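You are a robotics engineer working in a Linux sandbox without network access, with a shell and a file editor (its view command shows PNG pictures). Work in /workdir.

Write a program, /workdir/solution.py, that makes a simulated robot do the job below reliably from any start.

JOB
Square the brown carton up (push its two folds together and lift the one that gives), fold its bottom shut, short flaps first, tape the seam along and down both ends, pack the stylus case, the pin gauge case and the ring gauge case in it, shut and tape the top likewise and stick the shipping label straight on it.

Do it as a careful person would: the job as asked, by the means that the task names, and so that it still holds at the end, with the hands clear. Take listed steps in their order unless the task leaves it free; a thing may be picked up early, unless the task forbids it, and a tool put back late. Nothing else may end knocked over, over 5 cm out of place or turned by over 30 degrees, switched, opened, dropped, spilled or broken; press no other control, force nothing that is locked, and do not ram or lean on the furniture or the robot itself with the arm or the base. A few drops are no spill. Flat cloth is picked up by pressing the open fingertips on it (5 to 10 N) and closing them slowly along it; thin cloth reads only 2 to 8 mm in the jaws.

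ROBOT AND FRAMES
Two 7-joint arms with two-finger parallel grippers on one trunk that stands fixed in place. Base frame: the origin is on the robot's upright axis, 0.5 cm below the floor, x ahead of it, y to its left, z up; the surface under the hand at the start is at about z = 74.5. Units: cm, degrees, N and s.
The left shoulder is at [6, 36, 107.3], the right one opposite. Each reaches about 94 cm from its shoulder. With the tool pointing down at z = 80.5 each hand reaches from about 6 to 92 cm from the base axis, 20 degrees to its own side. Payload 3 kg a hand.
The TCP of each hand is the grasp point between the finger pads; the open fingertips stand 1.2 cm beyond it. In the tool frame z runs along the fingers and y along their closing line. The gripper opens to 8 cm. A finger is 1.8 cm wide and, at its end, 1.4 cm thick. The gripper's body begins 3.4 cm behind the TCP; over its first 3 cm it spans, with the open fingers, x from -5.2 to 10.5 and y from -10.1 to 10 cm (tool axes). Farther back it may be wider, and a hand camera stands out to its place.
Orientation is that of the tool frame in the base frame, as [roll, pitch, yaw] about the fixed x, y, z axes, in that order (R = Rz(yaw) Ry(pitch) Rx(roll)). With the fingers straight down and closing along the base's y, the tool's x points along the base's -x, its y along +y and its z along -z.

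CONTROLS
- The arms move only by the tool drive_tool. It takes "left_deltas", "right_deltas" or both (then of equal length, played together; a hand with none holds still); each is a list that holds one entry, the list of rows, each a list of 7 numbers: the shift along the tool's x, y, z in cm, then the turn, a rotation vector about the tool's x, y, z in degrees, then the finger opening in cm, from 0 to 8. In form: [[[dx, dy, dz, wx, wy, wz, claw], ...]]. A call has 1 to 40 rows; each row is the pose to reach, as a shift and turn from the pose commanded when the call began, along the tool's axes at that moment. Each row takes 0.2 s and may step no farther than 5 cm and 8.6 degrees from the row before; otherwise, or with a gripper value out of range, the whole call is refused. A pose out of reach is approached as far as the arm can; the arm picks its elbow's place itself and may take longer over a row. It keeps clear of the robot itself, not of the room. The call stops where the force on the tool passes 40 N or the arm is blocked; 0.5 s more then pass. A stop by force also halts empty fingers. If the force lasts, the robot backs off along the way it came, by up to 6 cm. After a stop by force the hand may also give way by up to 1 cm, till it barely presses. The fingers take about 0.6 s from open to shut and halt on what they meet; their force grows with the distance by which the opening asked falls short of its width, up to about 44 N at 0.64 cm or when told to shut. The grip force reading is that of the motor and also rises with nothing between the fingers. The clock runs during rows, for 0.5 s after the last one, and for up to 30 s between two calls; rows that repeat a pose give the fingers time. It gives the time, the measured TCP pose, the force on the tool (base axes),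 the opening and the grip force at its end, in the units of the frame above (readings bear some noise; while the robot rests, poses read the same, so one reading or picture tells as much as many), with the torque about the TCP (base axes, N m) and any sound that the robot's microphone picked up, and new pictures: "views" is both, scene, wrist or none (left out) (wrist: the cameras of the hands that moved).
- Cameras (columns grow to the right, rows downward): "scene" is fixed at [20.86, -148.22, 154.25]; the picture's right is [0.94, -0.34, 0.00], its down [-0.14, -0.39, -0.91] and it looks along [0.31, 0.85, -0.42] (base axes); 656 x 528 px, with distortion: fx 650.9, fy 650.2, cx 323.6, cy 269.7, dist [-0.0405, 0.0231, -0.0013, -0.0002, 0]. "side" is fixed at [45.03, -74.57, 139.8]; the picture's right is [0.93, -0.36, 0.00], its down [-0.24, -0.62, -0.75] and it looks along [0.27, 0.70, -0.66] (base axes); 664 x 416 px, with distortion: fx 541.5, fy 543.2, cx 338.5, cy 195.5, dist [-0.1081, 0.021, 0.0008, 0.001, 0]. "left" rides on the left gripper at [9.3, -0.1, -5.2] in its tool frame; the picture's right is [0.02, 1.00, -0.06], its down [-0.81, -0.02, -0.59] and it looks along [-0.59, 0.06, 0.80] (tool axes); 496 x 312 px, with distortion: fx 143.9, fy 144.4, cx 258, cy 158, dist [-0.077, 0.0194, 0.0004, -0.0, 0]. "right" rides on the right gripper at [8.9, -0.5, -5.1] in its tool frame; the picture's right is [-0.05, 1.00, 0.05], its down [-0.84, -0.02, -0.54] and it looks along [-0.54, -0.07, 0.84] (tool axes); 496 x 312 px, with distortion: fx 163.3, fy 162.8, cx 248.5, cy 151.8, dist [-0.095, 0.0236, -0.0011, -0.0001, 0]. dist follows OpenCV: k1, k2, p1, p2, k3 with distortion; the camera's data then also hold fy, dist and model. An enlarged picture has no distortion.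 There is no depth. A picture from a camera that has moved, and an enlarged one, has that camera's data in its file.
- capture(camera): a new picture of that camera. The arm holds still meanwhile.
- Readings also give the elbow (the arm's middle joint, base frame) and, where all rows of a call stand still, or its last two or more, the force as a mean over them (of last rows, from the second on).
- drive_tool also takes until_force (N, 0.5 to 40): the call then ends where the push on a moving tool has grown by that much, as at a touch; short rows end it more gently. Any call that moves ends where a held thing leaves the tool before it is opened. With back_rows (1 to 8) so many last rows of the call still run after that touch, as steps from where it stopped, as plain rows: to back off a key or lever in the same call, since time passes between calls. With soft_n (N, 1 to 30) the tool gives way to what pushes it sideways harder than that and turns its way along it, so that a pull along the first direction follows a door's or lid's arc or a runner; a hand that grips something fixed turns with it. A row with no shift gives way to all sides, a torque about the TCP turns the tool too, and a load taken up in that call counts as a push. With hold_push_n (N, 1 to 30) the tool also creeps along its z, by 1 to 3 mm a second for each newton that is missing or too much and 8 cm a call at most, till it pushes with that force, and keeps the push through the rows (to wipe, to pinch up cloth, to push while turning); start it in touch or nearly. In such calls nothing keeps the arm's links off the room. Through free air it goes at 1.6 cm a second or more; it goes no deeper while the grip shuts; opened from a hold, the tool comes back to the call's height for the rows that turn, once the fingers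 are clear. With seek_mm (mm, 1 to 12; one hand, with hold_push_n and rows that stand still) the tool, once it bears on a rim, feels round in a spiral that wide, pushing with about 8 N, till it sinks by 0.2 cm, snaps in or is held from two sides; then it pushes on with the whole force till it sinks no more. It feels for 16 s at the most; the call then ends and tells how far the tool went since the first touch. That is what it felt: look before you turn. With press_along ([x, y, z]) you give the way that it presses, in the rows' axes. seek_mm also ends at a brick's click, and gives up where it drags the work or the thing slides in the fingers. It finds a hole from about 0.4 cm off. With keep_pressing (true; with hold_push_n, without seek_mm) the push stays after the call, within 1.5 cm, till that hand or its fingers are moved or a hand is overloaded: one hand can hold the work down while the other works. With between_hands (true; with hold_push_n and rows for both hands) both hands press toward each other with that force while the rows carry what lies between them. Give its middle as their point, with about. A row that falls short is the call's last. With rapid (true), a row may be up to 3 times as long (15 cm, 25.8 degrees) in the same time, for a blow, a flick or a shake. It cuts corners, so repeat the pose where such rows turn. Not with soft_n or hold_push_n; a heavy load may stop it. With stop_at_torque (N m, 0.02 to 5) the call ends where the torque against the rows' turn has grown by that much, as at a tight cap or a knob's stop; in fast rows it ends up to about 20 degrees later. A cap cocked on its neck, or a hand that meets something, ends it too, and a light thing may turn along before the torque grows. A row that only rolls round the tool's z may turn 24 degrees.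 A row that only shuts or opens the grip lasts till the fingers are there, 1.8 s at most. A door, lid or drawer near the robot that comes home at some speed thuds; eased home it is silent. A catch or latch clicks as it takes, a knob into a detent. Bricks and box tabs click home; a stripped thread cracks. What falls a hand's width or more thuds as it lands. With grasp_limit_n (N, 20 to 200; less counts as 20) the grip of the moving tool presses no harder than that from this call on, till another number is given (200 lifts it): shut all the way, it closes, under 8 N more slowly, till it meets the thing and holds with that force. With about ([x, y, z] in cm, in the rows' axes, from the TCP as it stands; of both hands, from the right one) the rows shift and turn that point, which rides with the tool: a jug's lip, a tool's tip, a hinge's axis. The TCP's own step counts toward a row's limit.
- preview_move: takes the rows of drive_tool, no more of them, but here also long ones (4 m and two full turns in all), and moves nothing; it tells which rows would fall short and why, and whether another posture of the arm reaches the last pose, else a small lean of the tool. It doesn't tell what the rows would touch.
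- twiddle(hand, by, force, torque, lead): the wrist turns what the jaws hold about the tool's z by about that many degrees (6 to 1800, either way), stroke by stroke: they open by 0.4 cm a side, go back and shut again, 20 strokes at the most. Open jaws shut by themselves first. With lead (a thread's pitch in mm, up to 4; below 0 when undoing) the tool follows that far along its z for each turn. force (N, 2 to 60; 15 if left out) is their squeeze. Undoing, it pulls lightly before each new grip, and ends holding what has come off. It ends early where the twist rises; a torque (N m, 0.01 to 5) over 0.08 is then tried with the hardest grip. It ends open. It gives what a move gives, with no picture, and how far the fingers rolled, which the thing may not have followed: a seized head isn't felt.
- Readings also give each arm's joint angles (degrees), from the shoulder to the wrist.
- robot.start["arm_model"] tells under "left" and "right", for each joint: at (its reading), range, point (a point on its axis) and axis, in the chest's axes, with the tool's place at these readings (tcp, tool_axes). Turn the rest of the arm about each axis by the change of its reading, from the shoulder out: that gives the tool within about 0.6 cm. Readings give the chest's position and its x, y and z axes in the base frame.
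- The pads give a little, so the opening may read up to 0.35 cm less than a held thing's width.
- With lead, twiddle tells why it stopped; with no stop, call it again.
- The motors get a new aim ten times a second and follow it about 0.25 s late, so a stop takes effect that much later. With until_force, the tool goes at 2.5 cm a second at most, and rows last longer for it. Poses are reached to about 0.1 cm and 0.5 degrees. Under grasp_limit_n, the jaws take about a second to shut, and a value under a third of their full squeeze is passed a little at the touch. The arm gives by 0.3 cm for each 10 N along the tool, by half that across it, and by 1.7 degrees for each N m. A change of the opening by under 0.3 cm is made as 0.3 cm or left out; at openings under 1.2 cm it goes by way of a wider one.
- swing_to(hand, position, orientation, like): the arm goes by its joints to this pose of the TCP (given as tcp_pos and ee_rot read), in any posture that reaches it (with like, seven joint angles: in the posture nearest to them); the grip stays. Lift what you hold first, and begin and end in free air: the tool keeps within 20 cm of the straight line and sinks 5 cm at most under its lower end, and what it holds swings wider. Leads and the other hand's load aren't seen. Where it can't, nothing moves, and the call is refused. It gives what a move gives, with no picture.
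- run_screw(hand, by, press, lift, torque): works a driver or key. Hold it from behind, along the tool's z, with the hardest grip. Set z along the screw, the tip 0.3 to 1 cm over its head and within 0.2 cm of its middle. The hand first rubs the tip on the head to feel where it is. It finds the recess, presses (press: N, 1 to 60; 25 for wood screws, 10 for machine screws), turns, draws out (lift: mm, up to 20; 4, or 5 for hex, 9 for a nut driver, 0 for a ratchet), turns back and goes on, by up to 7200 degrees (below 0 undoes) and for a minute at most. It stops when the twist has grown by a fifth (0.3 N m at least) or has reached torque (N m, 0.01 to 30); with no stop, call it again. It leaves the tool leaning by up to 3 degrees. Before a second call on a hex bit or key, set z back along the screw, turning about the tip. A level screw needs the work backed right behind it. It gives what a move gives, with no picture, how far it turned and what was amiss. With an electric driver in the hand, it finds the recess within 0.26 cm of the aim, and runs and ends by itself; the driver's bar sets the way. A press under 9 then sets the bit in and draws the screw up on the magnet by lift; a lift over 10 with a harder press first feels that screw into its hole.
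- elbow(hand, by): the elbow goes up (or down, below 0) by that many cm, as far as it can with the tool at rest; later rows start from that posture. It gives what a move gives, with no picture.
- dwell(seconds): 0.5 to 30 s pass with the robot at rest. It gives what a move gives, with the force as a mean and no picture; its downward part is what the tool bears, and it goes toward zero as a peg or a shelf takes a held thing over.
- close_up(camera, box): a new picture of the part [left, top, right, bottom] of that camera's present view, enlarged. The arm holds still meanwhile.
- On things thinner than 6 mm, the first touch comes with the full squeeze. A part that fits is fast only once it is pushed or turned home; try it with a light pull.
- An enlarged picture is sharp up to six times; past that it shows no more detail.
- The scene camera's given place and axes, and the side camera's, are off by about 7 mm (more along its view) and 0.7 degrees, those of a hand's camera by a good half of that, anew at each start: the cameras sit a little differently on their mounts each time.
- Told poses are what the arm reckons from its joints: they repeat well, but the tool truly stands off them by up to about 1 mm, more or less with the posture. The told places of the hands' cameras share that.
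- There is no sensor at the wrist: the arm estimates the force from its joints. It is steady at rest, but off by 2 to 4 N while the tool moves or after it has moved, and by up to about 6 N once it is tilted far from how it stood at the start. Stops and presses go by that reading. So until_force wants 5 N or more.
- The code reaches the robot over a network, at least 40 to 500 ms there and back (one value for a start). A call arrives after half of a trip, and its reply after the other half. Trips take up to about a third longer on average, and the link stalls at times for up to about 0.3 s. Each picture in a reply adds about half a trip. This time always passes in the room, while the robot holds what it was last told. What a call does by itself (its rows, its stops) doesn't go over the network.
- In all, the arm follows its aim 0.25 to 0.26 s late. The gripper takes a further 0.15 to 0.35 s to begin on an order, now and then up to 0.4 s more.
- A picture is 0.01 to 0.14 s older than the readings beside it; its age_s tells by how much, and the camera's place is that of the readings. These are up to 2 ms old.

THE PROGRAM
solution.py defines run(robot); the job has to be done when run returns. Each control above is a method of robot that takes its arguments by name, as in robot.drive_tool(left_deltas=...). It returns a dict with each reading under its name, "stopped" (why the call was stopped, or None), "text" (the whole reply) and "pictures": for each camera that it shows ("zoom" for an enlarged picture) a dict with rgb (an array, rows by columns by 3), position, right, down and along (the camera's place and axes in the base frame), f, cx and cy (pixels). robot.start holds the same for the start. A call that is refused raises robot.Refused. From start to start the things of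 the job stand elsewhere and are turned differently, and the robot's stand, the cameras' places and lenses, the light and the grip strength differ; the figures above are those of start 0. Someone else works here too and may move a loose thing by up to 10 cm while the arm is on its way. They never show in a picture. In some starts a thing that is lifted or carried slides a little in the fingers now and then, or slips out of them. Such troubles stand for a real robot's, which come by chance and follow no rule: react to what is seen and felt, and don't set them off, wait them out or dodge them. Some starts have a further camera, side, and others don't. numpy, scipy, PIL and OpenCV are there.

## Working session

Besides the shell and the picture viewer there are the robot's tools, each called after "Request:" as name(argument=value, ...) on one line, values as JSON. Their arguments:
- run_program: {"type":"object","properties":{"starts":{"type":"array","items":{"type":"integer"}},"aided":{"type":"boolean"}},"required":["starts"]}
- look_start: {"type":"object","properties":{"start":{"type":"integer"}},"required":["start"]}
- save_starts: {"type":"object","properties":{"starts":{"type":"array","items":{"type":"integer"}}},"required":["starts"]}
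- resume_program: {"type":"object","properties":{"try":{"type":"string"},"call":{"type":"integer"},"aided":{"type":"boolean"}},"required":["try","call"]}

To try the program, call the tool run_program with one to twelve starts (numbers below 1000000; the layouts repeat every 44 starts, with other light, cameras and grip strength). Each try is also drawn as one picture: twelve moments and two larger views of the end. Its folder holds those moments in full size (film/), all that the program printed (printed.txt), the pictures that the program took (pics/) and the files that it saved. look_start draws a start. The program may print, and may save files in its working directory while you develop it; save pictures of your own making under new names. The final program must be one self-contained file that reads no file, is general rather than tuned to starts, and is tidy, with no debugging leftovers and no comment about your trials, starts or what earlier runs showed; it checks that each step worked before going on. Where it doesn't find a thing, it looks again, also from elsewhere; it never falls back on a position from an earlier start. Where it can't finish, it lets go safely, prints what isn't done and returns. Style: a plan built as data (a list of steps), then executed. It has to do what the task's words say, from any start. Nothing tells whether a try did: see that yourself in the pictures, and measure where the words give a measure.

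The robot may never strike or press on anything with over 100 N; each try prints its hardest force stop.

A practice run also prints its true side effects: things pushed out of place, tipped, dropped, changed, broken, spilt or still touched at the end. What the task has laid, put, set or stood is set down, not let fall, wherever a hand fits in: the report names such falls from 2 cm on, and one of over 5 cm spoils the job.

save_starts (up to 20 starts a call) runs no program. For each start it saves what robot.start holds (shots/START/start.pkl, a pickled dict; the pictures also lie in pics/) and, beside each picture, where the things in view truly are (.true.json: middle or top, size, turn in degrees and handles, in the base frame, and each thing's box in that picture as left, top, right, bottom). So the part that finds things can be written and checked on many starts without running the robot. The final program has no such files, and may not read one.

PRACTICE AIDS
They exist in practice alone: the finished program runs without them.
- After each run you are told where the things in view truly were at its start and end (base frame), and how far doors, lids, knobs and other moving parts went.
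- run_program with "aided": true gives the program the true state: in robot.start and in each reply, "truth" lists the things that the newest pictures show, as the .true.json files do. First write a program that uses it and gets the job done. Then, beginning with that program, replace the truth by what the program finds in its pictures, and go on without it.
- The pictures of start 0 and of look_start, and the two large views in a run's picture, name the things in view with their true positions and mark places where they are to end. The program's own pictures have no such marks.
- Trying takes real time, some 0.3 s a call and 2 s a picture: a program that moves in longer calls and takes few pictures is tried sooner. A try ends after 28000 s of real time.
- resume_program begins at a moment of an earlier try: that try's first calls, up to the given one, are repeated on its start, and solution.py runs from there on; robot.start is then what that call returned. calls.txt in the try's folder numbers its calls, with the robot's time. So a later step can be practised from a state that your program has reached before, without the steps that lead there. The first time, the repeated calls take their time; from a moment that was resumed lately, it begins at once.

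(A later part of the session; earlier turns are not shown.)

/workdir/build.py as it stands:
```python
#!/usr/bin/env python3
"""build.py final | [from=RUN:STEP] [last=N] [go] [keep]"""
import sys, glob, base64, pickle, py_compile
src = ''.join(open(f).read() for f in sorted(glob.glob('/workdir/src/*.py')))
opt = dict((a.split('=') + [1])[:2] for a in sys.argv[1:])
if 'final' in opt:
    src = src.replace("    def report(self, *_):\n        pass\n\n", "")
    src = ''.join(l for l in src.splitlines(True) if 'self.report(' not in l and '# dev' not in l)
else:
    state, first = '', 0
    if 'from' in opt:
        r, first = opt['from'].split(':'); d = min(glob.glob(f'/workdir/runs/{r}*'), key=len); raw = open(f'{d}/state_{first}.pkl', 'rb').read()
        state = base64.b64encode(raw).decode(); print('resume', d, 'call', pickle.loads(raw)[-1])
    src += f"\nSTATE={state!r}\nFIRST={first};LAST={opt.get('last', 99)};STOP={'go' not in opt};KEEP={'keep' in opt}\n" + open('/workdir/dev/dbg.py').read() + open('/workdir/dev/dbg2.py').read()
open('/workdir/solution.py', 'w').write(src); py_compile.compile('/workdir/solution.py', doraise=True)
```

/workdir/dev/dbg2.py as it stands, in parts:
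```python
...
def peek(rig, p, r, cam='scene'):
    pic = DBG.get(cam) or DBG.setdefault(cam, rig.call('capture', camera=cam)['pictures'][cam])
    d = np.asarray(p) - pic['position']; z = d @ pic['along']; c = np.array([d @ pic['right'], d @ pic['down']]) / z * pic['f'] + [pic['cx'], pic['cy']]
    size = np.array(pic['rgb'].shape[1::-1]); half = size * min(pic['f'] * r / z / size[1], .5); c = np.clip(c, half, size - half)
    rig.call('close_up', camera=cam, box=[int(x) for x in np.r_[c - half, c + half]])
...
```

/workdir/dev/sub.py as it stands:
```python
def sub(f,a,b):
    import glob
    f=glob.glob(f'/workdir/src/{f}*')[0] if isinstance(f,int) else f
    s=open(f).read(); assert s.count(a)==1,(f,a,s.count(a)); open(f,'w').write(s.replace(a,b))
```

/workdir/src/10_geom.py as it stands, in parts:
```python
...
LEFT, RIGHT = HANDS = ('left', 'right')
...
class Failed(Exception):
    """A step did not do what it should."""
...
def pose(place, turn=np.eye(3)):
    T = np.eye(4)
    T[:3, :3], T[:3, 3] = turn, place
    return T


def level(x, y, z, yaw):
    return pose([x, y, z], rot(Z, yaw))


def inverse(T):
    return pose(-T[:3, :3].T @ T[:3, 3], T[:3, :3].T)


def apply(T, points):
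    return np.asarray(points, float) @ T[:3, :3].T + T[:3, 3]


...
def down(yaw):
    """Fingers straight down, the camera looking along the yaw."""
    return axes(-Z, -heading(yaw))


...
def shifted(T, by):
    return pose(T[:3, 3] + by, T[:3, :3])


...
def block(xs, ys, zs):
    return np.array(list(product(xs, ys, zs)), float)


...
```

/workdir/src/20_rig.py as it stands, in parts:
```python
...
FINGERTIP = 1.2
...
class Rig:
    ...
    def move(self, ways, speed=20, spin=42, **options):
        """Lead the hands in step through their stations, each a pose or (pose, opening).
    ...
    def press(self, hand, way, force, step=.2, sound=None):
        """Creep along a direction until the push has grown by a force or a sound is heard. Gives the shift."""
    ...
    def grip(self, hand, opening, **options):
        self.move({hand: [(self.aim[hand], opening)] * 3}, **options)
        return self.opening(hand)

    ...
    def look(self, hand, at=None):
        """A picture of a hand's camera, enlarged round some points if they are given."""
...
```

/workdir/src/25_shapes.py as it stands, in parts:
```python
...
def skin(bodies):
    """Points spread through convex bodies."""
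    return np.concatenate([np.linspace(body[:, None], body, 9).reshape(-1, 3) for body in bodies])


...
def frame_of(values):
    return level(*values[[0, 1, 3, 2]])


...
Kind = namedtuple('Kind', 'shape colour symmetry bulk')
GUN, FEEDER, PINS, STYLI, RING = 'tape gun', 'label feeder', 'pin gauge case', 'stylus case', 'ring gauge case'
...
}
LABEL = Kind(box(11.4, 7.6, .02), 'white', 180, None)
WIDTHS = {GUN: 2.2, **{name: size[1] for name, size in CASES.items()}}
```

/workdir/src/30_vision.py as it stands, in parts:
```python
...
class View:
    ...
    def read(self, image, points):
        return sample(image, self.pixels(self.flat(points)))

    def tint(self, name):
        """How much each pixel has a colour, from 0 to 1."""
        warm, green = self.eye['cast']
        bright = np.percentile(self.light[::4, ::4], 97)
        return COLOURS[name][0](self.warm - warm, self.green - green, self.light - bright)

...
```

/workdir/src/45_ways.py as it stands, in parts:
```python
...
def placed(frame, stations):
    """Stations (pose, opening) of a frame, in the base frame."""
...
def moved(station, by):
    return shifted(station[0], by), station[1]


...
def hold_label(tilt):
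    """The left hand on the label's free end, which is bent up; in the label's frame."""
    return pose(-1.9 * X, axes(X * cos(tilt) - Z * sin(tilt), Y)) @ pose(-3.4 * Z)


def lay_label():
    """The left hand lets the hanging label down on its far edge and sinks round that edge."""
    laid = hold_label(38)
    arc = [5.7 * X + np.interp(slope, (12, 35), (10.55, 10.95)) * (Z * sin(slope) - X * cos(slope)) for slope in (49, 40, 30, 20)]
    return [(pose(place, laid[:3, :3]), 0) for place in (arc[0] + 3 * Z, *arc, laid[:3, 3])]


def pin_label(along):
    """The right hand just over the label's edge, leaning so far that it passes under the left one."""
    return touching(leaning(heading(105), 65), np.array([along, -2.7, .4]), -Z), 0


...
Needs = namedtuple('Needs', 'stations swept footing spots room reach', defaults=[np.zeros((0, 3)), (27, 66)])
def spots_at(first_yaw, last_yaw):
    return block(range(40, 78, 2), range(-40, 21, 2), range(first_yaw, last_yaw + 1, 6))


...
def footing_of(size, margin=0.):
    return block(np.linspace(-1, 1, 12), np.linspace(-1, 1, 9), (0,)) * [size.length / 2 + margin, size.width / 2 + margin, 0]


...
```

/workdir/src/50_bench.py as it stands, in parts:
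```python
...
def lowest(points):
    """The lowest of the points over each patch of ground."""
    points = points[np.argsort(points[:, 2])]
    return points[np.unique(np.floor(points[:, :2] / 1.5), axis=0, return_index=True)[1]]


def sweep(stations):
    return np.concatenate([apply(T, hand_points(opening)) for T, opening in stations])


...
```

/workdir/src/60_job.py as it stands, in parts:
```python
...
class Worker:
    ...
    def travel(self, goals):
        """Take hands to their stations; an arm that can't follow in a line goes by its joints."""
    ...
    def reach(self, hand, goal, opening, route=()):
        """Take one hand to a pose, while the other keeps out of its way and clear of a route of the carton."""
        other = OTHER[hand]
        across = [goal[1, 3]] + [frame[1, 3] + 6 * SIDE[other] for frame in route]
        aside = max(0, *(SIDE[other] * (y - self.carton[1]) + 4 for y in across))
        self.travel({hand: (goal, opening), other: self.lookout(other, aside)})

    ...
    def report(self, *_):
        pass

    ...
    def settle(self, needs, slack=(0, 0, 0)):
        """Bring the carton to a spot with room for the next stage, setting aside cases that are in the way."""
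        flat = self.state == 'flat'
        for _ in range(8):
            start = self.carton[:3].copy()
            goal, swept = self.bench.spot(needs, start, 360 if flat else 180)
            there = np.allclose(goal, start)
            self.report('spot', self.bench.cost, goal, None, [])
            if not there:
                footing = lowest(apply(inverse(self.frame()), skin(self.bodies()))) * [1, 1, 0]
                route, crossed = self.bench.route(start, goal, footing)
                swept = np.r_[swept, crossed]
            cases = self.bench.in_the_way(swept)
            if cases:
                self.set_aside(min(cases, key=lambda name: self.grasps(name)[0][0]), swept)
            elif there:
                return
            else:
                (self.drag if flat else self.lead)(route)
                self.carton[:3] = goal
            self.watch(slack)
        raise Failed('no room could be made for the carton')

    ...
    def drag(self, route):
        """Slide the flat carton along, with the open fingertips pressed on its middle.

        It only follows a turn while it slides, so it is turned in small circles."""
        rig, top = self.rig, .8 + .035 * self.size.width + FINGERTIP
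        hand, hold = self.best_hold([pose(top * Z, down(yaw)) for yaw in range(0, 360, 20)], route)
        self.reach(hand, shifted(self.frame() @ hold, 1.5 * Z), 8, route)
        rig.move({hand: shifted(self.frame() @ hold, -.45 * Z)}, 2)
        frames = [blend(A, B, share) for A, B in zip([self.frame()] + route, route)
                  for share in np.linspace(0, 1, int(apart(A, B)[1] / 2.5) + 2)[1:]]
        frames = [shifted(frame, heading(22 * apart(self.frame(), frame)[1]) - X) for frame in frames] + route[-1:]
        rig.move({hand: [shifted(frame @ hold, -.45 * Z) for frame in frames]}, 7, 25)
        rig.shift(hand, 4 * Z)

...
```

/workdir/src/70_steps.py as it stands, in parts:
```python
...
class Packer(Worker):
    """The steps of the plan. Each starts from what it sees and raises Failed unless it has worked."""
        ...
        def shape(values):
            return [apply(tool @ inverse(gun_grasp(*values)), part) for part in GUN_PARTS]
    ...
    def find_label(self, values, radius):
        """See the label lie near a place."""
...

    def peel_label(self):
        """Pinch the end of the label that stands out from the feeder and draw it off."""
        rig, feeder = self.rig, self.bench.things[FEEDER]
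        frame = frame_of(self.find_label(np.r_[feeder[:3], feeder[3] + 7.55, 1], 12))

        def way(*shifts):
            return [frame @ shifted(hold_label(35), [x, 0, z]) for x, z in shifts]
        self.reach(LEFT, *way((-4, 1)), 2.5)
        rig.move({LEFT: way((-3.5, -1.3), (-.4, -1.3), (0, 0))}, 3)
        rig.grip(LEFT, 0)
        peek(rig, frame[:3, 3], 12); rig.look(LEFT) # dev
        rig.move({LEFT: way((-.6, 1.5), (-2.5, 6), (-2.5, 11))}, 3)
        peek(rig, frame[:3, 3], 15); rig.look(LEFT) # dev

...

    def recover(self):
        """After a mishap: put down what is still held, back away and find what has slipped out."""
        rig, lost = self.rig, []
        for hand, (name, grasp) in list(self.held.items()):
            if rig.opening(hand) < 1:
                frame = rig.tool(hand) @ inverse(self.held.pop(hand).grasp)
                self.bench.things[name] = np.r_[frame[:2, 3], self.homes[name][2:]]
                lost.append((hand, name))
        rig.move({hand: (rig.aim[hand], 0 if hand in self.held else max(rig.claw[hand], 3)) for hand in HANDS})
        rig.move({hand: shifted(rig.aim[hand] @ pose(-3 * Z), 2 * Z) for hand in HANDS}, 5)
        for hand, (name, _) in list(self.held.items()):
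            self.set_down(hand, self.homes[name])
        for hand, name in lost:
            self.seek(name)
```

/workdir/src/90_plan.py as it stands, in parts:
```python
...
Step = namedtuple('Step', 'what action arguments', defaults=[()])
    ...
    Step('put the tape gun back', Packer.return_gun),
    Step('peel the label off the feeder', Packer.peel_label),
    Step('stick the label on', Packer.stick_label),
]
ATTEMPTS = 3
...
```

View /tmp/m.png

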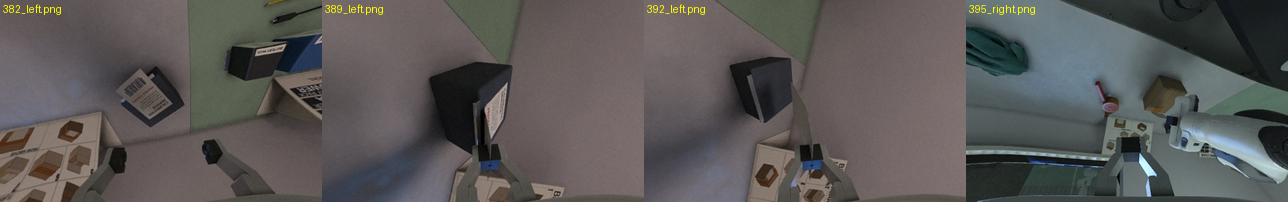

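```bash
cd /workdir && python3 - <<'E'
exec(open('dev/sub.py').read())
sub(45,'''def lay_label():''','''def peel_label(*shifts):
    return [shifted(hold_label(35), [along, 0, up]) for along, up in shifts]


def label_place(size):
    """The label lies along the seam, mostly on the right flap and so near the end that the hand can hang over it."""
    return pose([min(9.1 - size.length / 2, 0), 4.9 - size.width / 2, size.height + .15])


def lay_label():''')
s=open('src/45_ways.py').read()
s+='''

def needs_to_label(size, label):
    """Spots from which the carton doesn't block the way to the label on its feeder."""
    stations = placed(label_place(size), {LEFT: lay_label(), RIGHT: [pin_label(), moved(pin_label(), [2, -12, 3])]})
    hand = lowest(sweep((label @ T, 3) for T in peel_label((-4, -1.3), (0, -1.3))))
    spots = spots_at(-18, 18)
    gaps = [np.max(abs(apply(inverse(level(x, y, label[2, 3] - FEEDER_TOP, yaw)), hand)) - np.multiply(size, [.5, .5, 1]), 1).min()
            for x, y, yaw in spots]
    return Needs(stations, footing_of(size, 1), footing_of(size, 2), spots[(np.array(gaps) > 3.5) & (spots[:, 0] >= 48)])
'''
open('src/45_ways.py','w').write(s)
sub(45,"def pin_label(along):","def pin_label():")
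sub(45,"np.array([along, -2.7, .4])","np.array([2.5, -2.7, .3])")
sub(25,"LABEL = Kind(","FEEDER_TOP = 7.55\nLABEL = Kind(")
s=open('src/70_steps.py').read()
a=s.index("    def peel_label(self):"); b=s.index("    def recover(self):")
s=s[:a]+'''    def fetch_label(self):
        """Pinch the end of the label that stands out from the feeder and draw it off."""
        rig, feeder = self.rig, self.bench.things[FEEDER]
        label, carton = self.find_label(np.r_[feeder[:3], feeder[3] + FEEDER_TOP, 1], 12), self.carton.copy()
        self.settle(needs_to_label(self.size, frame_of(label)))
        if (self.carton != carton).any():
            label = self.find_label(label, 12)
        way = list(frame_of(label) @ peel_label((-4, 1), (-3.5, -1.3), (-.4, -1.3), (0, 0), (-.6, 1.5), (-2.5, 6), (-2.5, 11)))
        self.reach(LEFT, way[0], 2.5)
        rig.move({LEFT: way[1:4]}, 3)
        rig.grip(LEFT, 0)
        rig.move({LEFT: way[4:]}, 3)
        view = rig.look(LEFT)
        self.report('left on feeder', view.read(view.tint(LABEL.colour), skin(LABEL.shape(label))).mean(), label, LABEL.shape, [view])
        if view.read(view.tint(LABEL.colour), apply(frame_of(label), block(range(-2, 5), range(-3, 4), (0,)))).mean() > .5:
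            raise Failed('the label has stayed on the feeder')

    def stick_label(self):
        """Lay the label on the carton. It clings to the fingers, so the right hand holds it down while they let go."""
        rig, frame = self.rig, self.frame(0) @ label_place(self.size)
        laying = placed(frame, lay_label())
        self.reach(LEFT, *laying[0])
        rig.move({LEFT: laying}, 3)
        pinning = placed(frame, [moved(pin_label(), by) for by in ([2, -12, 3], 1.5 * Z, 0)])
        self.travel({RIGHT: pinning[0]})
        rig.move({RIGHT: pinning}, 6)
        rig.press(RIGHT, -Z, 10)
        rig.grip(LEFT, 1.5)
        rig.move({LEFT: [rig.aim[LEFT] @ pose(-Z), shifted(rig.aim[LEFT], Z - 6 * frame[:3, 0])]}, 1.5)
        rig.move({RIGHT: pinning[1::-1]}, 8)

    def smooth_label(self):
        """Press the label on from end to end, and see that it lies straight."""
        frame = self.frame(0) @ label_place(self.size)
        dabs = [frame @ pose([along, 0, FINGERTIP + up], down(0)) for along in (4, 0, -4) for up in (1, *[-.4] * 6, 1)]
        self.reach(LEFT, dabs[0], 2.5)
        self.rig.move({LEFT: dabs[:7]}, 3); peek(self.rig, frame[:3, 3], 15); dabs = dabs[7:] # dev
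        self.rig.move({LEFT: dabs}, 3)
        meant = np.r_[frame[:2, 3], self.carton[2], frame[2, 3], 1]
        if (abs(self.find_label(meant, 5) - meant)[:3] > [2.5, 2.5, 6]).any():
            raise Failed('the label does not lie straight')

'''+s[b:]
open('src/70_steps.py','w').write(s)
sub(90,"""    Step('peel the label off the feeder', Packer.peel_label),
    Step('stick the label on', Packer.stick_label),
""","""    Step('peel the label off the feeder', Packer.fetch_label),
    Step('stick the label on', Packer.stick_label),
    Step('press the label down', Packer.smooth_label),
    Step('take the hands clear', Packer.rest),
""")
sub(60,"(self.drag if flat else self.lead)(route)","(self.drag if flat or self.carton[6] > 75 else self.lead)(route)")
sub(60,'''"""Slide the flat carton along, with the open fingertips pressed on its middle.''','''"""Slide the flat or the shut carton along, with the open fingertips pressed on its middle.''')
sub(60,"rig, top = self.rig, .8 + .035 * self.size.width + FINGERTIP","rig, top = self.rig, (self.rim or .8 + .035 * self.size.width) + FINGERTIP")
E
./build.py
```

```text
(no output)
```

Request:
run_program(starts=[2,7,12,21,23,26,33,39], aided=true)

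```text
start 2: the program ran to its end; ended at 357 s after 151 calls; force stops 1, the hardest at 40 N; side effects: parcel back bottom is still touched; parcel front bottom is still touched; parcel gun is still touched; picture: runs/108_start2/film.png
truly, at the start (base frame, cm): brown carton middle [64.6, -13.0, 75.0], turned -87.0 degrees; stylus case middle [64.8, 15.0, 76.2], turned -15.0 degrees; brown carton inside top [60.2, -13.2, 82.4], turned -87.0 degrees; pin gauge case middle [62.2, 3.1, 76.4], turned -134.0 degrees; ring gauge case middle [76.2, 5.6, 76.5], turned -95.0 degrees; shipping label middle [86.7, 12.5, 82.4], turned -100.0 degrees; brown carton back bottom flap middle [56.6, -27.9, 75.9], turned to 0.0 degrees (shut 90.0, open 0.0); brown carton right bottom flap middle [57.2, -30.5, 75.3], turned to -0.0 degrees (shut 90.0, open 0.0); brown carton back wall middle [65.3, -27.4, 75.9], turned to 178.0 degrees (shut 90.0, open 0.0); brown carton right wall middle [65.5, -30.1, 75.3], turned to 2.0 degrees (shut 90.0, open 0.0); brown carton front bottom flap middle [55.9, -13.5, 75.0], turned to 0.0 degrees (shut 90.0, open 0.0); brown carton left bottom flap middle [56.1, -10.8, 75.7], turned to 0.0 degrees (shut 90.0, open 0.0); brown carton back top flap middle [74.0, -27.0, 75.9], turned to 0.0 degrees (shut 90.0, open 0.0); brown carton right top flap middle [73.8, -29.6, 75.3], turned to -0.0 degrees (shut 90.0, open 0.0); brown carton left wall middle [64.5, -10.4, 75.7], turned to 2.0 degrees (shut 90.0, open 0.0); brown carton front top flap middle [73.3, -12.6, 75.0], turned to 0.0 degrees (shut 90.0, open 0.0)
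truly, at the end (base frame, cm): brown carton middle [51.5, -7.4, 87.2], turned -7.0 degrees; stylus case middle [64.8, 15.0, 76.2], turned -15.0 degrees; brown carton inside top [52.4, -0.1, 91.6], turned -7.0 degrees; pin gauge case middle [44.1, 35.9, 76.4], turned 166.0 degrees; ring gauge case middle [76.2, 5.6, 76.5], turned -95.0 degrees; shipping label middle [86.7, 12.5, 82.4], turned -100.0 degrees; brown carton left bottom flap middle [46.1, 0.7, 91.8], turned to 90.0 degrees (shut 90.0, open 0.0); brown carton left wall middle [42.4, 1.1, 87.2], turned to 89.8 degrees (shut 90.0, open 0.0); red tape gun middle [66.4, -1.9, 101.0], turned -10.0 degrees; brown carton front bottom flap middle [51.9, -3.8, 92.2], turned to 90.3 degrees (shut 90.0, open 0.0); brown carton back bottom flap middle [52.8, 3.6, 92.2], turned to 90.3 degrees (shut 90.0, open 0.0); brown carton back wall middle [53.3, 7.3, 87.2], turned to 90.2 degrees (shut 90.0, open 0.0); brown carton right bottom flap middle [58.7, -0.8, 91.8], turned to 90.0 degrees (shut 90.0, open 0.0); brown carton left top flap middle [42.4, 1.1, 78.9], turned to 0.0 degrees (shut 90.0, open 0.0); brown carton right wall middle [62.3, -1.3, 87.2], turned to 89.8 degrees (shut 90.0, open 0.0); brown carton front top flap middle [51.5, -7.4, 78.5], turned to 0.7 degrees (shut 90.0, open 0.0)
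truly, parts that move: brown carton back bottom flap turns from 90 (shut) to 0 (open) degrees: 0 at the start, -0.5 to 90.3 on the way, 90.3 at the end; brown carton right bottom flap turns from 90 (shut) to 0 (open) degrees: -0 at the start, -3.9 to 109.6 on the way, 90 at the end; brown carton back wall turns from 90 (shut) to 0 (open) degrees: 178 at the start, 45 to 178 on the way, 90.2 at the end; brown carton right wall turns from 90 (shut) to 0 (open) degrees: 2 at the start, 2 to 135 on the way, 89.8 at the end; brown carton front bottom flap turns from 90 (shut) to 0 (open) degrees: 0 at the start, -0.9 to 90.3 on the way, 90.3 at the end; brown carton left bottom flap turns from 90 (shut) to 0 (open) degrees: 0 at the start, 0 to 107.8 on the way, 90 at the end; brown carton back top flap turns from 90 (shut) to 0 (open) degrees: 0 at the start, 0 to 1.3 on the way, 0.5 at the end; brown carton right top flap turns from 90 (shut) to 0 (open) degrees: -0 at the start, -0 to -0 on the way, 0 at the end

start 7: the program ran to its end; ended at 58 s after 54 calls; force stops 0; side effects: none; picture: runs/108_start7/film.png
truly, at the start (base frame, cm): brown carton middle [70.2, -19.6, 74.0], turned -48.0 degrees; stylus case middle [63.0, -5.4, 75.1], turned -153.0 degrees; brown carton inside top [67.2, -22.2, 81.8], turned -48.0 degrees; pin gauge case middle [75.6, 0.6, 75.3], turned -36.0 degrees; ring gauge case middle [54.8, 11.6, 75.4], turned -3.0 degrees; shipping label middle [79.0, 15.7, 81.3], turned -68.0 degrees; brown carton left bottom flap middle [62.9, -23.6, 74.6], turned to 0.0 degrees (shut 90.0, open 0.0); brown carton front bottom flap middle [63.8, -25.2, 74.0], turned to 0.0 degrees (shut 90.0, open 0.0); brown carton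 back bottom flap middle [73.9, -36.6, 74.9], turned to 0.0 degrees (shut 90.0, open 0.0); brown carton right bottom flap middle [75.4, -37.7, 74.2], turned to -0.0 degrees (shut 90.0, open 0.0); label feeder middle [81.5, 16.7, 77.5], turned -68.0 degrees; brown carton left wall middle [69.0, -18.2, 74.6], turned to 2.0 degrees (shut 90.0, open 0.0); brown carton back wall middle [80.3, -31.0, 74.9], turned to 178.0 degrees (shut 90.0, open 0.0); brown carton left top flap middle [75.0, -12.9, 74.6], turned to 0.0 degrees (shut 90.0, open 0.0); yellow lead plug middle [68.5, 37.5, 74.5], turned 163.0 degrees; brown carton front top flap middle [76.5, -13.9, 74.0], turned to 0.0 degrees (shut 90.0, open 0.0)
truly, at the end (base frame, cm): brown carton middle [70.2, -19.6, 74.0], turned -48.0 degrees; stylus case middle [63.3, -5.4, 75.1], turned -153.0 degrees; brown carton inside top [67.2, -22.2, 81.8], turned -48.0 degrees; pin gauge case middle [75.6, 0.6, 75.3], turned -36.0 degrees; ring gauge case middle [54.8, 11.6, 75.4], turned -3.0 degrees; shipping label middle [79.0, 15.7, 81.3], turned -68.0 degrees; brown carton left wall middle [69.0, -18.2, 74.6], turned to 2.0 degrees (shut 90.0, open 0.0); brown carton left top flap middle [75.1, -12.9, 74.6], turned to 0.0 degrees (shut 90.0, open 0.0); brown carton left bottom flap middle [63.0, -23.6, 74.6], turned to 0.0 degrees (shut 90.0, open 0.0); brown carton front top flap middle [76.5, -13.9, 74.0], turned to 0.0 degrees (shut 90.0, open 0.0); brown carton front bottom flap middle [63.8, -25.2, 74.0], turned to 0.0 degrees (shut 90.0, open 0.0); label feeder middle [81.5, 16.7, 77.5], turned -68.0 degrees; brown carton back wall middle [80.3, -31.0, 74.9], turned to 178.0 degrees (shut 90.0, open 0.0);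 brown carton back top flap middle [86.7, -25.3, 74.9], turned to 0.0 degrees (shut 90.0, open 0.0); brown carton back bottom flap middle [74.0, -36.6, 74.9], turned to 0.1 degrees (shut 90.0, open 0.0); brown carton right bottom flap middle [75.5, -37.7, 74.2], turned to -0.0 degrees (shut 90.0, open 0.0)
truly, parts that move: brown carton left bottom flap turns from 90 (shut) to 0 (open) degrees: 0 at the start, 0 to 0 on the way, 0 at the end; brown carton front bottom flap turns from 90 (shut) to 0 (open) degrees: 0 at the start, 0 to 0 on the way, 0 at the end; brown carton back bottom flap turns from 90 (shut) to 0 (open) degrees: 0 at the start, 0 to 0.1 on the way, 0.1 at the end; brown carton right bottom flap turns from 90 (shut) to 0 (open) degrees: -0 at the start, -0 to -0 on the way, -0 at the end; brown carton left wall turns from 90 (shut) to 0 (open) degrees: 2 at the start, 2 to 2 on the way, 2 at the end; brown carton back wall turns from 90 (shut) to 0 (open) degrees: 178 at the start, 178 to 178 on the way, 178 at the end; brown carton left top flap turns from 90 (shut) to 0 (open) degrees: 0 at the start, 0 to 0 on the way, 0 at the end; brown carton front top flap turns from 90 (shut) to 0 (open) degrees: 0 at the start, 0 to 0 on the way, 0 at the end

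start 12: the program ran to its end; ended at 241 s after 109 calls; force stops 0; side effects: none; picture: runs/108_start12/film.png
truly, at the start (base frame, cm): stylus case middle [65.9, -2.5, 74.4], turned 18.0 degrees; brown carton inside top [62.0, -23.7, 80.4], turned 166.0 degrees; pin gauge case middle [69.3, 20.4, 74.6], turned 74.0 degrees; ring gauge case middle [47.6, -0.4, 74.7], turned -20.0 degrees; shipping label middle [83.6, 8.4, 80.5], turned -95.0 degrees; brown carton back top flap middle [45.3, -33.0, 74.1], turned to 0.0 degrees (shut 90.0, open 0.0); brown carton right top flap middle [42.2, -31.8, 73.4], turned to -0.0 degrees (shut 90.0, open 0.0); brown carton back wall middle [47.3, -24.7, 74.1], turned to 178.0 degrees (shut 90.0, open 0.0); brown carton right wall middle [44.1, -23.9, 73.4], turned to 2.0 degrees (shut 90.0, open 0.0); brown carton front top flap middle [59.0, -36.3, 73.2], turned to 0.0 degrees (shut 90.0, open 0.0); brown carton left top flap middle [62.3, -36.7, 73.8], turned to 0.0 degrees (shut 90.0, open 0.0); red tape gun middle [57.3, -54.5, 75.9], turned 30.0 degrees; brown carton back bottom flap middle [49.3, -16.4, 74.1], turned to 0.0 degrees (shut 90.0, open 0.0); brown carton left wall middle [64.2, -28.7, 73.8], turned to 2.0 degrees (shut 90.0, open 0.0); brown carton right bottom flap middle [46.0, -16.0, 73.4], turned to -0.0 degrees (shut 90.0, open 0.0); label feeder middle [86.2, 8.1, 76.8], turned -95.0 degrees
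truly, at the end (base frame, cm): brown carton middle [37.9, 12.8, 85.1], turned -102.0 degrees; stylus case middle [65.9, -2.5, 74.4], turned 18.0 degrees; pin gauge case middle [69.3, 20.4, 74.6], turned 74.0 degrees; ring gauge case middle [65.5, 60.0, 74.7], turned 70.0 degrees; shipping label middle [83.6, 8.4, 80.5], turned -95.0 degrees; brown carton back top flap middle [51.8, 9.2, 76.5], turned to -0.0 degrees (shut 90.0, open 0.0); brown carton back wall middle [51.8, 9.2, 85.1], turned to 92.6 degrees (shut 90.0, open 0.0); brown carton right top flap middle [42.7, 0.7, 76.9], turned to -0.0 degrees (shut 90.0, open 0.0); brown carton right wall middle [42.7, 0.7, 85.1], turned to 87.4 degrees (shut 90.0, open 0.0); brown carton back bottom flap middle [51.8, 9.2, 93.6], turned to 1.0 degrees (shut 90.0, open 0.0); brown carton right bottom flap middle [43.5, 3.8, 91.3], turned to 63.0 degrees (shut 90.0, open 0.0); label feeder middle [86.2, 8.1, 76.8], turned -95.0 degrees; brown carton left top flap middle [47.0, 21.3, 76.9], turned to 0.0 degrees (shut 90.0, open 0.0); brown carton left bottom flap middle [46.2, 18.3, 91.3], turned to 61.8 degrees (shut 90.0, open 0.0); brown carton left wall middle [47.0, 21.3, 85.1], turned to 87.4 degrees (shut 90.0, open 0.0); brown carton front top flap middle [37.9, 12.8, 76.5], turned to 0.7 degrees (shut 90.0, open 0.0)
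truly, parts that move: brown carton back top flap turns from 90 (shut) to 0 (open) degrees: 0 at the start, 0 to 0.2 on the way, -0 at the end; brown carton right top flap turns from 90 (shut) to 0 (open) degrees: -0 at the start, -0 to -0 on the way, -0 at the end; brown carton back wall turns from 90 (shut) to 0 (open) degrees: 178 at the start, 47.1 to 178 on the way, 92.6 at the end; brown carton right wall turns from 90 (shut) to 0 (open) degrees: 2 at the start, 2 to 132.9 on the way, 87.4 at the end; brown carton front top flap turns from 90 (shut) to 0 (open) degrees: 0 at the start, 0 to 0.7 on the way, 0.7 at the end; brown carton left top flap turns from 90 (shut) to 0 (open) degrees: 0 at the start, 0 to 0 on the way, 0 at the end; brown carton back bottom flap turns from 90 (shut) to 0 (open) degrees: 0 at the start, -0.1 to 1.2 on the way, 1 at the end; brown carton left wall turns from 90 (shut) to 0 (open) degrees: 2 at the start, 2 to 132.9 on the way, 87.4 at the end

start 21: the program ran to its end; ended at 227 s after 125 calls; force stops 1, the hardest at 40 N; side effects: none; picture: runs/108_start21/film.png
truly, at the start (base frame, cm): stylus case middle [70.7, -18.8, 75.3], turned 128.0 degrees; brown carton inside top [57.8, -27.3, 81.5], turned -167.0 degrees; pin gauge case middle [67.2, 9.2, 75.5], turned -116.0 degrees; ring gauge case middle [74.0, -12.9, 75.5], turned -46.0 degrees; shipping label middle [76.2, 5.0, 81.5], turned -102.0 degrees; brown carton back wall middle [44.9, -34.7, 75.1], turned to 178.0 degrees (shut 90.0, open 0.0); brown carton right wall middle [42.2, -35.4, 74.5], turned to 2.0 degrees (shut 90.0, open 0.0); brown carton back top flap middle [46.8, -43.1, 75.1], turned to 0.0 degrees (shut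 90.0, open 0.0); brown carton back bottom flap middle [42.9, -26.4, 75.1], turned to 0.0 degrees (shut 90.0, open 0.0); brown carton right top flap middle [44.1, -43.3, 74.5], turned to -0.0 degrees (shut 90.0, open 0.0); brown carton right bottom flap middle [40.4, -27.4, 74.5], turned to -0.0 degrees (shut 90.0, open 0.0); label feeder middle [78.7, 4.5, 77.8], turned -102.0 degrees; brown carton front top flap middle [60.8, -39.8, 74.2], turned to 0.0 degrees (shut 90.0, open 0.0); brown carton left wall middle [61.4, -30.8, 74.8], turned to 2.0 degrees (shut 90.0, open 0.0); brown carton front bottom flap middle [56.8, -23.1, 74.2], turned to 0.0 degrees (shut 90.0, open 0.0); brown carton left top flap middle [63.3, -38.8, 74.8], turned to 0.0 degrees (shut 90.0, open 0.0)
truly, at the end (base frame, cm): brown carton middle [43.8, -29.6, 86.2], turned -67.0 degrees; stylus case middle [70.7, -18.8, 75.3], turned 128.0 degrees; brown carton inside top [50.5, -26.8, 90.5], turned -67.0 degrees; pin gauge case middle [73.1, 18.0, 76.2], turned -143.0 degrees; ring gauge case middle [74.0, -12.9, 75.5], turned -46.0 degrees; shipping label middle [76.2, 5.0, 81.5], turned -102.0 degrees; yellow lead plug middle [76.6, 26.8, 74.7], turned 153.0 degrees; label feeder middle [78.7, 4.5, 77.8], turned -102.0 degrees; brown carton front bottom flap middle [43.9, -29.6, 94.7], turned to 1.3 degrees (shut 90.0, open 0.0); brown carton right bottom flap middle [53.4, -33.3, 92.3], turned to 63.1 degrees (shut 90.0, open 0.0); green lead plug middle [78.2, 39.2, 74.7], turned 165.0 degrees; black lead plug middle [86.9, 31.9, 74.7], turned 165.0 degrees; brown carton right wall middle [54.5, -36.4, 86.2], turned to 87.6 degrees (shut 90.0, open 0.0); brown carton back bottom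 flap middle [57.5, -24.6, 94.7], turned to 1.3 degrees (shut 90.0, open 0.0); brown carton left bottom flap middle [48.0, -20.9, 92.3], turned to 63.6 degrees (shut 90.0, open 0.0); brown carton right top flap middle [54.5, -36.4, 78.0], turned to -0.0 degrees (shut 90.0, open 0.0)
truly, parts that move: brown carton back wall turns from 90 (shut) to 0 (open) degrees: 178 at the start, 46.1 to 178 on the way, 92.4 at the end; brown carton right wall turns from 90 (shut) to 0 (open) degrees: 2 at the start, 2 to 133.9 on the way, 87.6 at the end; brown carton back top flap turns from 90 (shut) to 0 (open) degrees: 0 at the start, 0 to 1.3 on the way, 0.5 at the end; brown carton back bottom flap turns from 90 (shut) to 0 (open) degrees: 0 at the start, 0 to 1.5 on the way, 1.3 at the end; brown carton right top flap turns from 90 (shut) to 0 (open) degrees: -0 at the start, -0 to -0 on the way, -0 at the end; brown carton right bottom flap turns from 90 (shut) to 0 (open) degrees: -0 at the start, -3.8 to 108.5 on the way, 63.1 at the end; brown carton front top flap turns from 90 (shut) to 0 (open) degrees: 0 at the start, 0 to 0.7 on the way, 0.7 at the end; brown carton left wall turns from 90 (shut) to 0 (open) degrees: 2 at the start, 2 to 133.9 on the way, 87.6 at the end

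start 23: the program ran to its end; ended at 280 s after 136 calls; force stops 2, the hardest at 52 N; side effects: parcel back bottom is still touched; picture: runs/108_start23/film.png
truly, at the start (base frame, cm): stylus case middle [70.0, -4.7, 75.6], turned -153.0 degrees; brown carton inside top [59.4, -21.0, 81.3], turned -130.0 degrees; pin gauge case middle [55.8, 17.5, 75.8], turned 160.0 degrees; ring gauge case middle [59.0, 4.0, 75.9], turned -70.0 degrees; shipping label middle [82.3, 19.3, 81.8], turned -59.0 degrees; brown carton back bottom flap middle [47.8, -28.6, 75.3], turned to 0.0 degrees (shut 90.0, open 0.0); brown carton right bottom flap middle [45.8, -31.7, 74.7], turned to -0.0 degrees (shut 90.0, open 0.0); brown carton back wall middle [54.2, -33.9, 75.3], turned to 178.0 degrees (shut 90.0, open 0.0); brown carton right wall middle [51.8, -36.7, 74.7], turned to 2.0 degrees (shut 90.0, open 0.0); brown carton front bottom flap middle [56.3, -18.4, 74.5], turned to 0.0 degrees (shut 90.0, open 0.0); brown carton right top flap middle [57.9, -41.8, 74.7], turned to -0.0 degrees (shut 90.0, open 0.0); brown carton back top flap middle [60.5, -39.2, 75.3], turned to 0.0 degrees (shut 90.0, open 0.0); brown carton left bottom flap middle [59.0, -15.8, 75.1], turned to 0.0 degrees (shut 90.0, open 0.0); brown carton left wall middle [65.0, -20.9, 75.1], turned to 2.0 degrees (shut 90.0, open 0.0); brown carton front top flap middle [69.0, -29.0, 74.5], turned to 0.0 degrees (shut 90.0, open 0.0); brown carton left top flap middle [71.1, -25.9, 75.1], turned to 0.0 degrees (shut 90.0, open 0.0)
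truly, at the end (base frame, cm): brown carton middle [54.6, 6.4, 85.7], turned -163.0 degrees; stylus case middle [42.2, 36.0, 75.6], turned 178.0 degrees; brown carton inside top [56.7, 0.0, 90.0], turned -163.0 degrees; pin gauge case middle [55.8, 17.5, 75.8], turned 160.0 degrees; ring gauge case middle [46.1, 49.9, 75.9], turned -100.0 degrees; shipping label middle [82.3, 19.3, 81.8], turned -59.0 degrees; brown carton back bottom flap middle [58.3, -6.2, 94.1], turned to 7.9 degrees (shut 90.0, open 0.0); brown carton right bottom flap middle [49.7, -2.3, 91.0], turned to 76.6 degrees (shut 90.0, open 0.0); brown carton left bottom flap middle [63.7, 2.2, 91.8], turned to 61.9 degrees (shut 90.0, open 0.0); brown carton back wall middle [58.5, -6.7, 85.8], turned to 91.3 degrees (shut 90.0, open 0.0); brown carton front bottom flap middle [54.6, 6.5, 94.0], turned to -0.1 degrees (shut 90.0, open 0.0); brown carton right wall middle [46.6, -3.3, 85.8], turned to 88.7 degrees (shut 90.0, open 0.0); brown carton left wall middle [66.5, 3.0, 85.8], turned to 88.7 degrees (shut 90.0, open 0.0); brown carton back top flap middle [58.7, -7.4, 77.6], turned to -10.7 degrees (shut 90.0, open 0.0); brown carton right top flap middle [46.6, -3.3, 77.9], turned to 0.3 degrees (shut 90.0, open 0.0); brown carton front top flap middle [54.9, 5.5, 77.6], turned to 15.6 degrees (shut 90.0, open 0.0)
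truly, parts that move: brown carton back bottom flap turns from 90 (shut) to 0 (open) degrees: 0 at the start, 0 to 12.3 on the way, 7.9 at the end; brown carton right bottom flap turns from 90 (shut) to 0 (open) degrees: -0 at the start, -4.5 to 108.7 on the way, 76.6 at the end; brown carton back wall turns from 90 (shut) to 0 (open) degrees: 178 at the start, 45 to 178 on the way, 91.3 at the end; brown carton right wall turns from 90 (shut) to 0 (open) degrees: 2 at the start, 2 to 135 on the way, 88.7 at the end; brown carton front bottom flap turns from 90 (shut) to 0 (open) degrees: 0 at the start, -1.1 to 1.5 on the way, -0.1 at the end; brown carton right top flap turns from 90 (shut) to 0 (open) degrees: -0 at the start, -0.1 to 0.3 on the way, 0.3 at the end; brown carton back top flap turns from 90 (shut) to 0 (open) degrees: 0 at the start, -19.3 to 0.9 on the way, -10.7 at the end; brown carton left bottom flap turns from 90 (shut) to 0 (open) degrees: 0 at the start, 0 to 106.8 on the way, 61.9 at the end

start 26: the program ran to its end; ended at 374 s after 200 calls; force stops 1, the hardest at 40 N; side effects: none; picture: runs/108_start26/film.png
truly, at the start (base frame, cm): brown carton middle [49.2, -24.6, 73.4], turned -29.0 degrees; stylus case middle [58.0, -3.1, 74.6], turned 149.0 degrees; brown carton inside top [47.3, -28.0, 81.0], turned -29.0 degrees; pin gauge case middle [74.2, -7.5, 74.8], turned -27.0 degrees; ring gauge case middle [65.8, 9.9, 74.9], turned -70.0 degrees; shipping label middle [77.6, 3.6, 80.8], turned -94.0 degrees; brown carton left bottom flap middle [44.0, -30.7, 74.1], turned to 0.0 degrees (shut 90.0, open 0.0); label feeder middle [80.2, 3.5, 77.0], turned -94.0 degrees; brown carton front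 bottom flap middle [45.1, -31.8, 73.4], turned to 0.0 degrees (shut 90.0, open 0.0); brown carton back bottom flap middle [58.0, -39.0, 74.3], turned to 0.0 degrees (shut 90.0, open 0.0); brown carton left wall middle [47.9, -23.9, 74.1], turned to 2.0 degrees (shut 90.0, open 0.0); brown carton right bottom flap middle [59.5, -39.4, 73.7], turned to -0.0 degrees (shut 90.0, open 0.0); brown carton back wall middle [62.0, -31.8, 74.3], turned to 178.0 degrees (shut 90.0, open 0.0); brown carton left top flap middle [51.7, -17.0, 74.1], turned to 0.0 degrees (shut 90.0, open 0.0); brown carton front top flap middle [53.2, -17.4, 73.4], turned to 0.0 degrees (shut 90.0, open 0.0); brown carton back top flap middle [66.1, -24.6, 74.3], turned to 0.0 degrees (shut 90.0, open 0.0)
truly, at the end (base frame, cm): brown carton middle [48.4, -22.6, 85.2], turned -97.0 degrees; stylus case middle [58.0, -3.1, 74.6], turned 149.0 degrees; brown carton inside top [55.9, -23.4, 89.1], turned -97.0 degrees; pin gauge case middle [74.2, -7.5, 74.8], turned -27.0 degrees; ring gauge case middle [65.8, 9.9, 74.9], turned -70.0 degrees; shipping label middle [77.6, 3.6, 80.8], turned -94.0 degrees; brown carton front bottom flap middle [48.5, -22.6, 93.5], turned to 1.5 degrees (shut 90.0, open 0.0); brown carton right bottom flap middle [55.4, -29.3, 91.0], turned to 63.4 degrees (shut 90.0, open 0.0); brown carton left bottom flap middle [56.5, -18.0, 91.0], turned to 63.1 degrees (shut 90.0, open 0.0); brown carton right wall middle [54.9, -32.7, 85.2], turned to 88.1 degrees (shut 90.0, open 0.0); brown carton left wall middle [56.9, -14.7, 85.2], turned to 88.1 degrees (shut 90.0, open 0.0); brown carton back bottom flap middle [63.3, -24.8, 93.5], turned to 1.4 degrees (shut 90.0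, open 0.0); brown carton right top flap middle [54.9, -32.7, 77.3], turned to -0.0 degrees (shut 90.0, open 0.0); red tape gun middle [54.4, -65.7, 76.1], turned -45.0 degrees; brown carton left top flap middle [56.9, -14.7, 77.3], turned to 0.0 degrees (shut 90.0, open 0.0)
truly, parts that move: brown carton left bottom flap turns from 90 (shut) to 0 (open) degrees: 0 at the start, 0 to 108.6 on the way, 63.1 at the end; brown carton front bottom flap turns from 90 (shut) to 0 (open) degrees: 0 at the start, 0 to 1.5 on the way, 1.5 at the end; brown carton back bottom flap turns from 90 (shut) to 0 (open) degrees: 0 at the start, -0.2 to 1.4 on the way, 1.4 at the end; brown carton left wall turns from 90 (shut) to 0 (open) degrees: 2 at the start, 2 to 135 on the way, 88.1 at the end; brown carton right bottom flap turns from 90 (shut) to 0 (open) degrees: -0 at the start, -3.4 to 109.1 on the way, 63.4 at the end; brown carton back wall turns from 90 (shut) to 0 (open) degrees: 178 at the start, 45 to 178 on the way, 91.9 at the end; brown carton left top flap turns from 90 (shut) to 0 (open) degrees: 0 at the start, 0 to 0 on the way, 0 at the end; brown carton front top flap turns from 90 (shut) to 0 (open) degrees: 0 at the start, 0 to 0.8 on the way, 0.8 at the end

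start 33: the program ran to its end; ended at 609 s after 285 calls; force stops 0; side effects: none; picture: runs/108_start33/film.png
truly, at the start (base frame, cm): brown carton middle [69.5, -10.8, 75.2], turned -101.0 degrees; stylus case middle [60.0, 10.5, 76.3], turned -168.0 degrees; brown carton inside top [65.3, -10.1, 83.1], turned -101.0 degrees; pin gauge case middle [82.0, 3.1, 76.5], turned -82.0 degrees; ring gauge case middle [73.3, 24.8, 76.6], turned 123.0 degrees; shipping label middle [90.4, 15.1, 82.5], turned -73.0 degrees; brown carton back wall middle [66.6, -26.0, 76.1], turned to 178.0 degrees (shut 90.0, open 0.0); brown carton back bottom flap middle [58.0, -24.4, 76.1], turned to 0.0 degrees (shut 90.0, open 0.0); brown carton right wall middle [66.4, -27.4, 75.4], turned to 2.0 degrees (shut 90.0, open 0.0); brown carton right bottom flap middle [58.1, -25.8, 75.4], turned to -0.0 degrees (shut 90.0, open 0.0); brown carton back top flap middle [75.3, -27.6, 76.1], turned to 0.0 degrees (shut 90.0, open 0.0); brown carton right top flap middle [74.7, -28.9, 75.4], turned to -0.0 degrees (shut 90.0, open 0.0); brown carton left wall middle [69.7, -9.5, 75.8], turned to 2.0 degrees (shut 90.0, open 0.0); brown carton left bottom flap middle [61.5, -8.0, 75.8], turned to 0.0 degrees (shut 90.0, open 0.0); brown carton front bottom flap middle [60.8, -9.2, 75.2], turned to 0.0 degrees (shut 90.0, open 0.0); brown carton left top flap middle [78.0, -11.0, 75.8], turned to 0.0 degrees (shut 90.0, open 0.0)
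truly, at the end (base frame, cm): brown carton middle [27.8, 4.2, 80.0], turned 25.0 degrees; stylus case middle [27.1, -5.5, 77.0], turned 114.0 degrees; brown carton inside top [31.2, -3.0, 75.8], turned 25.0 degrees; pin gauge case middle [56.6, -11.9, 76.5], turned -125.0 degrees; ring gauge case middle [73.3, 24.8, 76.6], turned 123.0 degrees; shipping label middle [90.4, 15.1, 82.5], turned -73.0 degrees; brown carton front top flap middle [26.1, 7.7, 85.4], turned to -82.2 degrees (shut 90.0, open 0.0); brown carton right top flap middle [43.1, 2.6, 85.1], turned to -81.9 degrees (shut 90.0, open 0.0)
truly, parts that move: brown carton back wall turns from 90 (shut) to 0 (open) degrees: 178 at the start, 45 to 178 on the way, 90.1 at the end; brown carton back bottom flap turns from 90 (shut) to 0 (open) degrees: 0 at the start, -1.6 to 90.3 on the way, 90 at the end; brown carton right wall turns from 90 (shut) to 0 (open) degrees: 2 at the start, 2 to 135 on the way, 89.9 at the end; brown carton right bottom flap turns from 90 (shut) to 0 (open) degrees: -0 at the start, -3.4 to 109.5 on the way, 89.7 at the end; brown carton back top flap turns from 90 (shut) to 0 (open) degrees: 0 at the start, -137.9 to 1.4 on the way, -81.2 at the end; brown carton right top flap turns from 90 (shut) to 0 (open) degrees: -0 at the start, -139.2 to -0 on the way, -81.9 at the end; brown carton left wall turns from 90 (shut) to 0 (open) degrees: 2 at the start, 2 to 135 on the way, 89.9 at the end; brown carton left bottom flap turns from 90 (shut) to 0 (open) degrees: 0 at the start, 0 to 108.7 on the way, 89.7 at the end

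start 39: the program ran to its end; ended at 198 s after 186 calls; force stops 0; side effects: none; picture: runs/108_start39/film.png
truly, at the start (base frame, cm): brown carton middle [67.2, -35.2, 73.5], turned -97.0 degrees; stylus case middle [48.9, -14.2, 74.5], turned 157.0 degrees; brown carton inside top [63.4, -34.7, 80.7], turned -97.0 degrees; pin gauge case middle [78.1, -19.0, 74.7], turned -177.0 degrees; ring gauge case middle [48.0, 3.0, 74.8], turned 26.0 degrees; shipping label middle [80.2, -5.9, 80.8], turned -97.0 degrees; brown carton back bottom flap middle [57.4, -48.2, 74.3], turned to 0.0 degrees (shut 90.0, open 0.0); brown carton front bottom flap middle [59.2, -34.2, 73.5], turned to 0.0 degrees (shut 90.0, open 0.0); brown carton left bottom flap middle [60.0, -30.9, 74.1], turned to 0.0 degrees (shut 90.0, open 0.0); label feeder middle [82.8, -6.2, 77.0], turned -97.0 degrees; brown carton back wall middle [65.4, -49.2, 74.3], turned to 178.0 degrees (shut 90.0, open 0.0); brown carton left wall middle [67.6, -31.9, 74.1], turned to 2.0 degrees (shut 90.0, open 0.0); red tape gun middle [53.9, -67.6, 76.2], turned 6.0 degrees; yellow lead plug middle [69.8, 25.3, 74.0], turned 126.0 degrees; brown carton back top flap middle [73.4, -50.3, 74.3], turned to 0.0 degrees (shut 90.0, open 0.0)
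truly, at the end (base frame, cm): brown carton middle [47.9, -31.4, 73.5], turned -45.0 degrees; stylus case middle [52.1, 28.1, 74.5], turned -174.0 degrees; brown carton inside top [45.2, -34.1, 80.7], turned -45.0 degrees; pin gauge case middle [62.0, -22.7, 74.7], turned -177.0 degrees; ring gauge case middle [48.0, 3.0, 74.8], turned 26.0 degrees; shipping label middle [80.2, -5.9, 80.8], turned -97.0 degrees
truly, parts that move: brown carton back bottom flap turns from 90 (shut) to 0 (open) degrees: 0 at the start, 0 to 0.3 on the way, 0.3 at the end; brown carton front bottom flap turns from 90 (shut) to 0 (open) degrees: 0 at the start, 0 to 0 on the way, 0 at the end; brown carton left bottom flap turns from 90 (shut) to 0 (open) degrees: 0 at the start, 0 to 0 on the way, 0 at the end; brown carton back wall turns from 90 (shut) to 0 (open) degrees: 178 at the start, 178 to 178 on the way, 178 at the end; brown carton left wall turns from 90 (shut) to 0 (open) degrees: 2 at the start, 2 to 2 on the way, 2 at the end; brown carton back top flap turns from 90 (shut) to 0 (open) degrees: 0 at the start, 0 to 0 on the way, 0 at the end; brown carton front top flap turns from 90 (shut) to 0 (open) degrees: 0 at the start, 0 to 0 on the way, -0 at the end; brown carton left top flap turns from 90 (shut) to 0 (open) degrees: 0 at the start, 0 to 0 on the way, 0 at the end
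```

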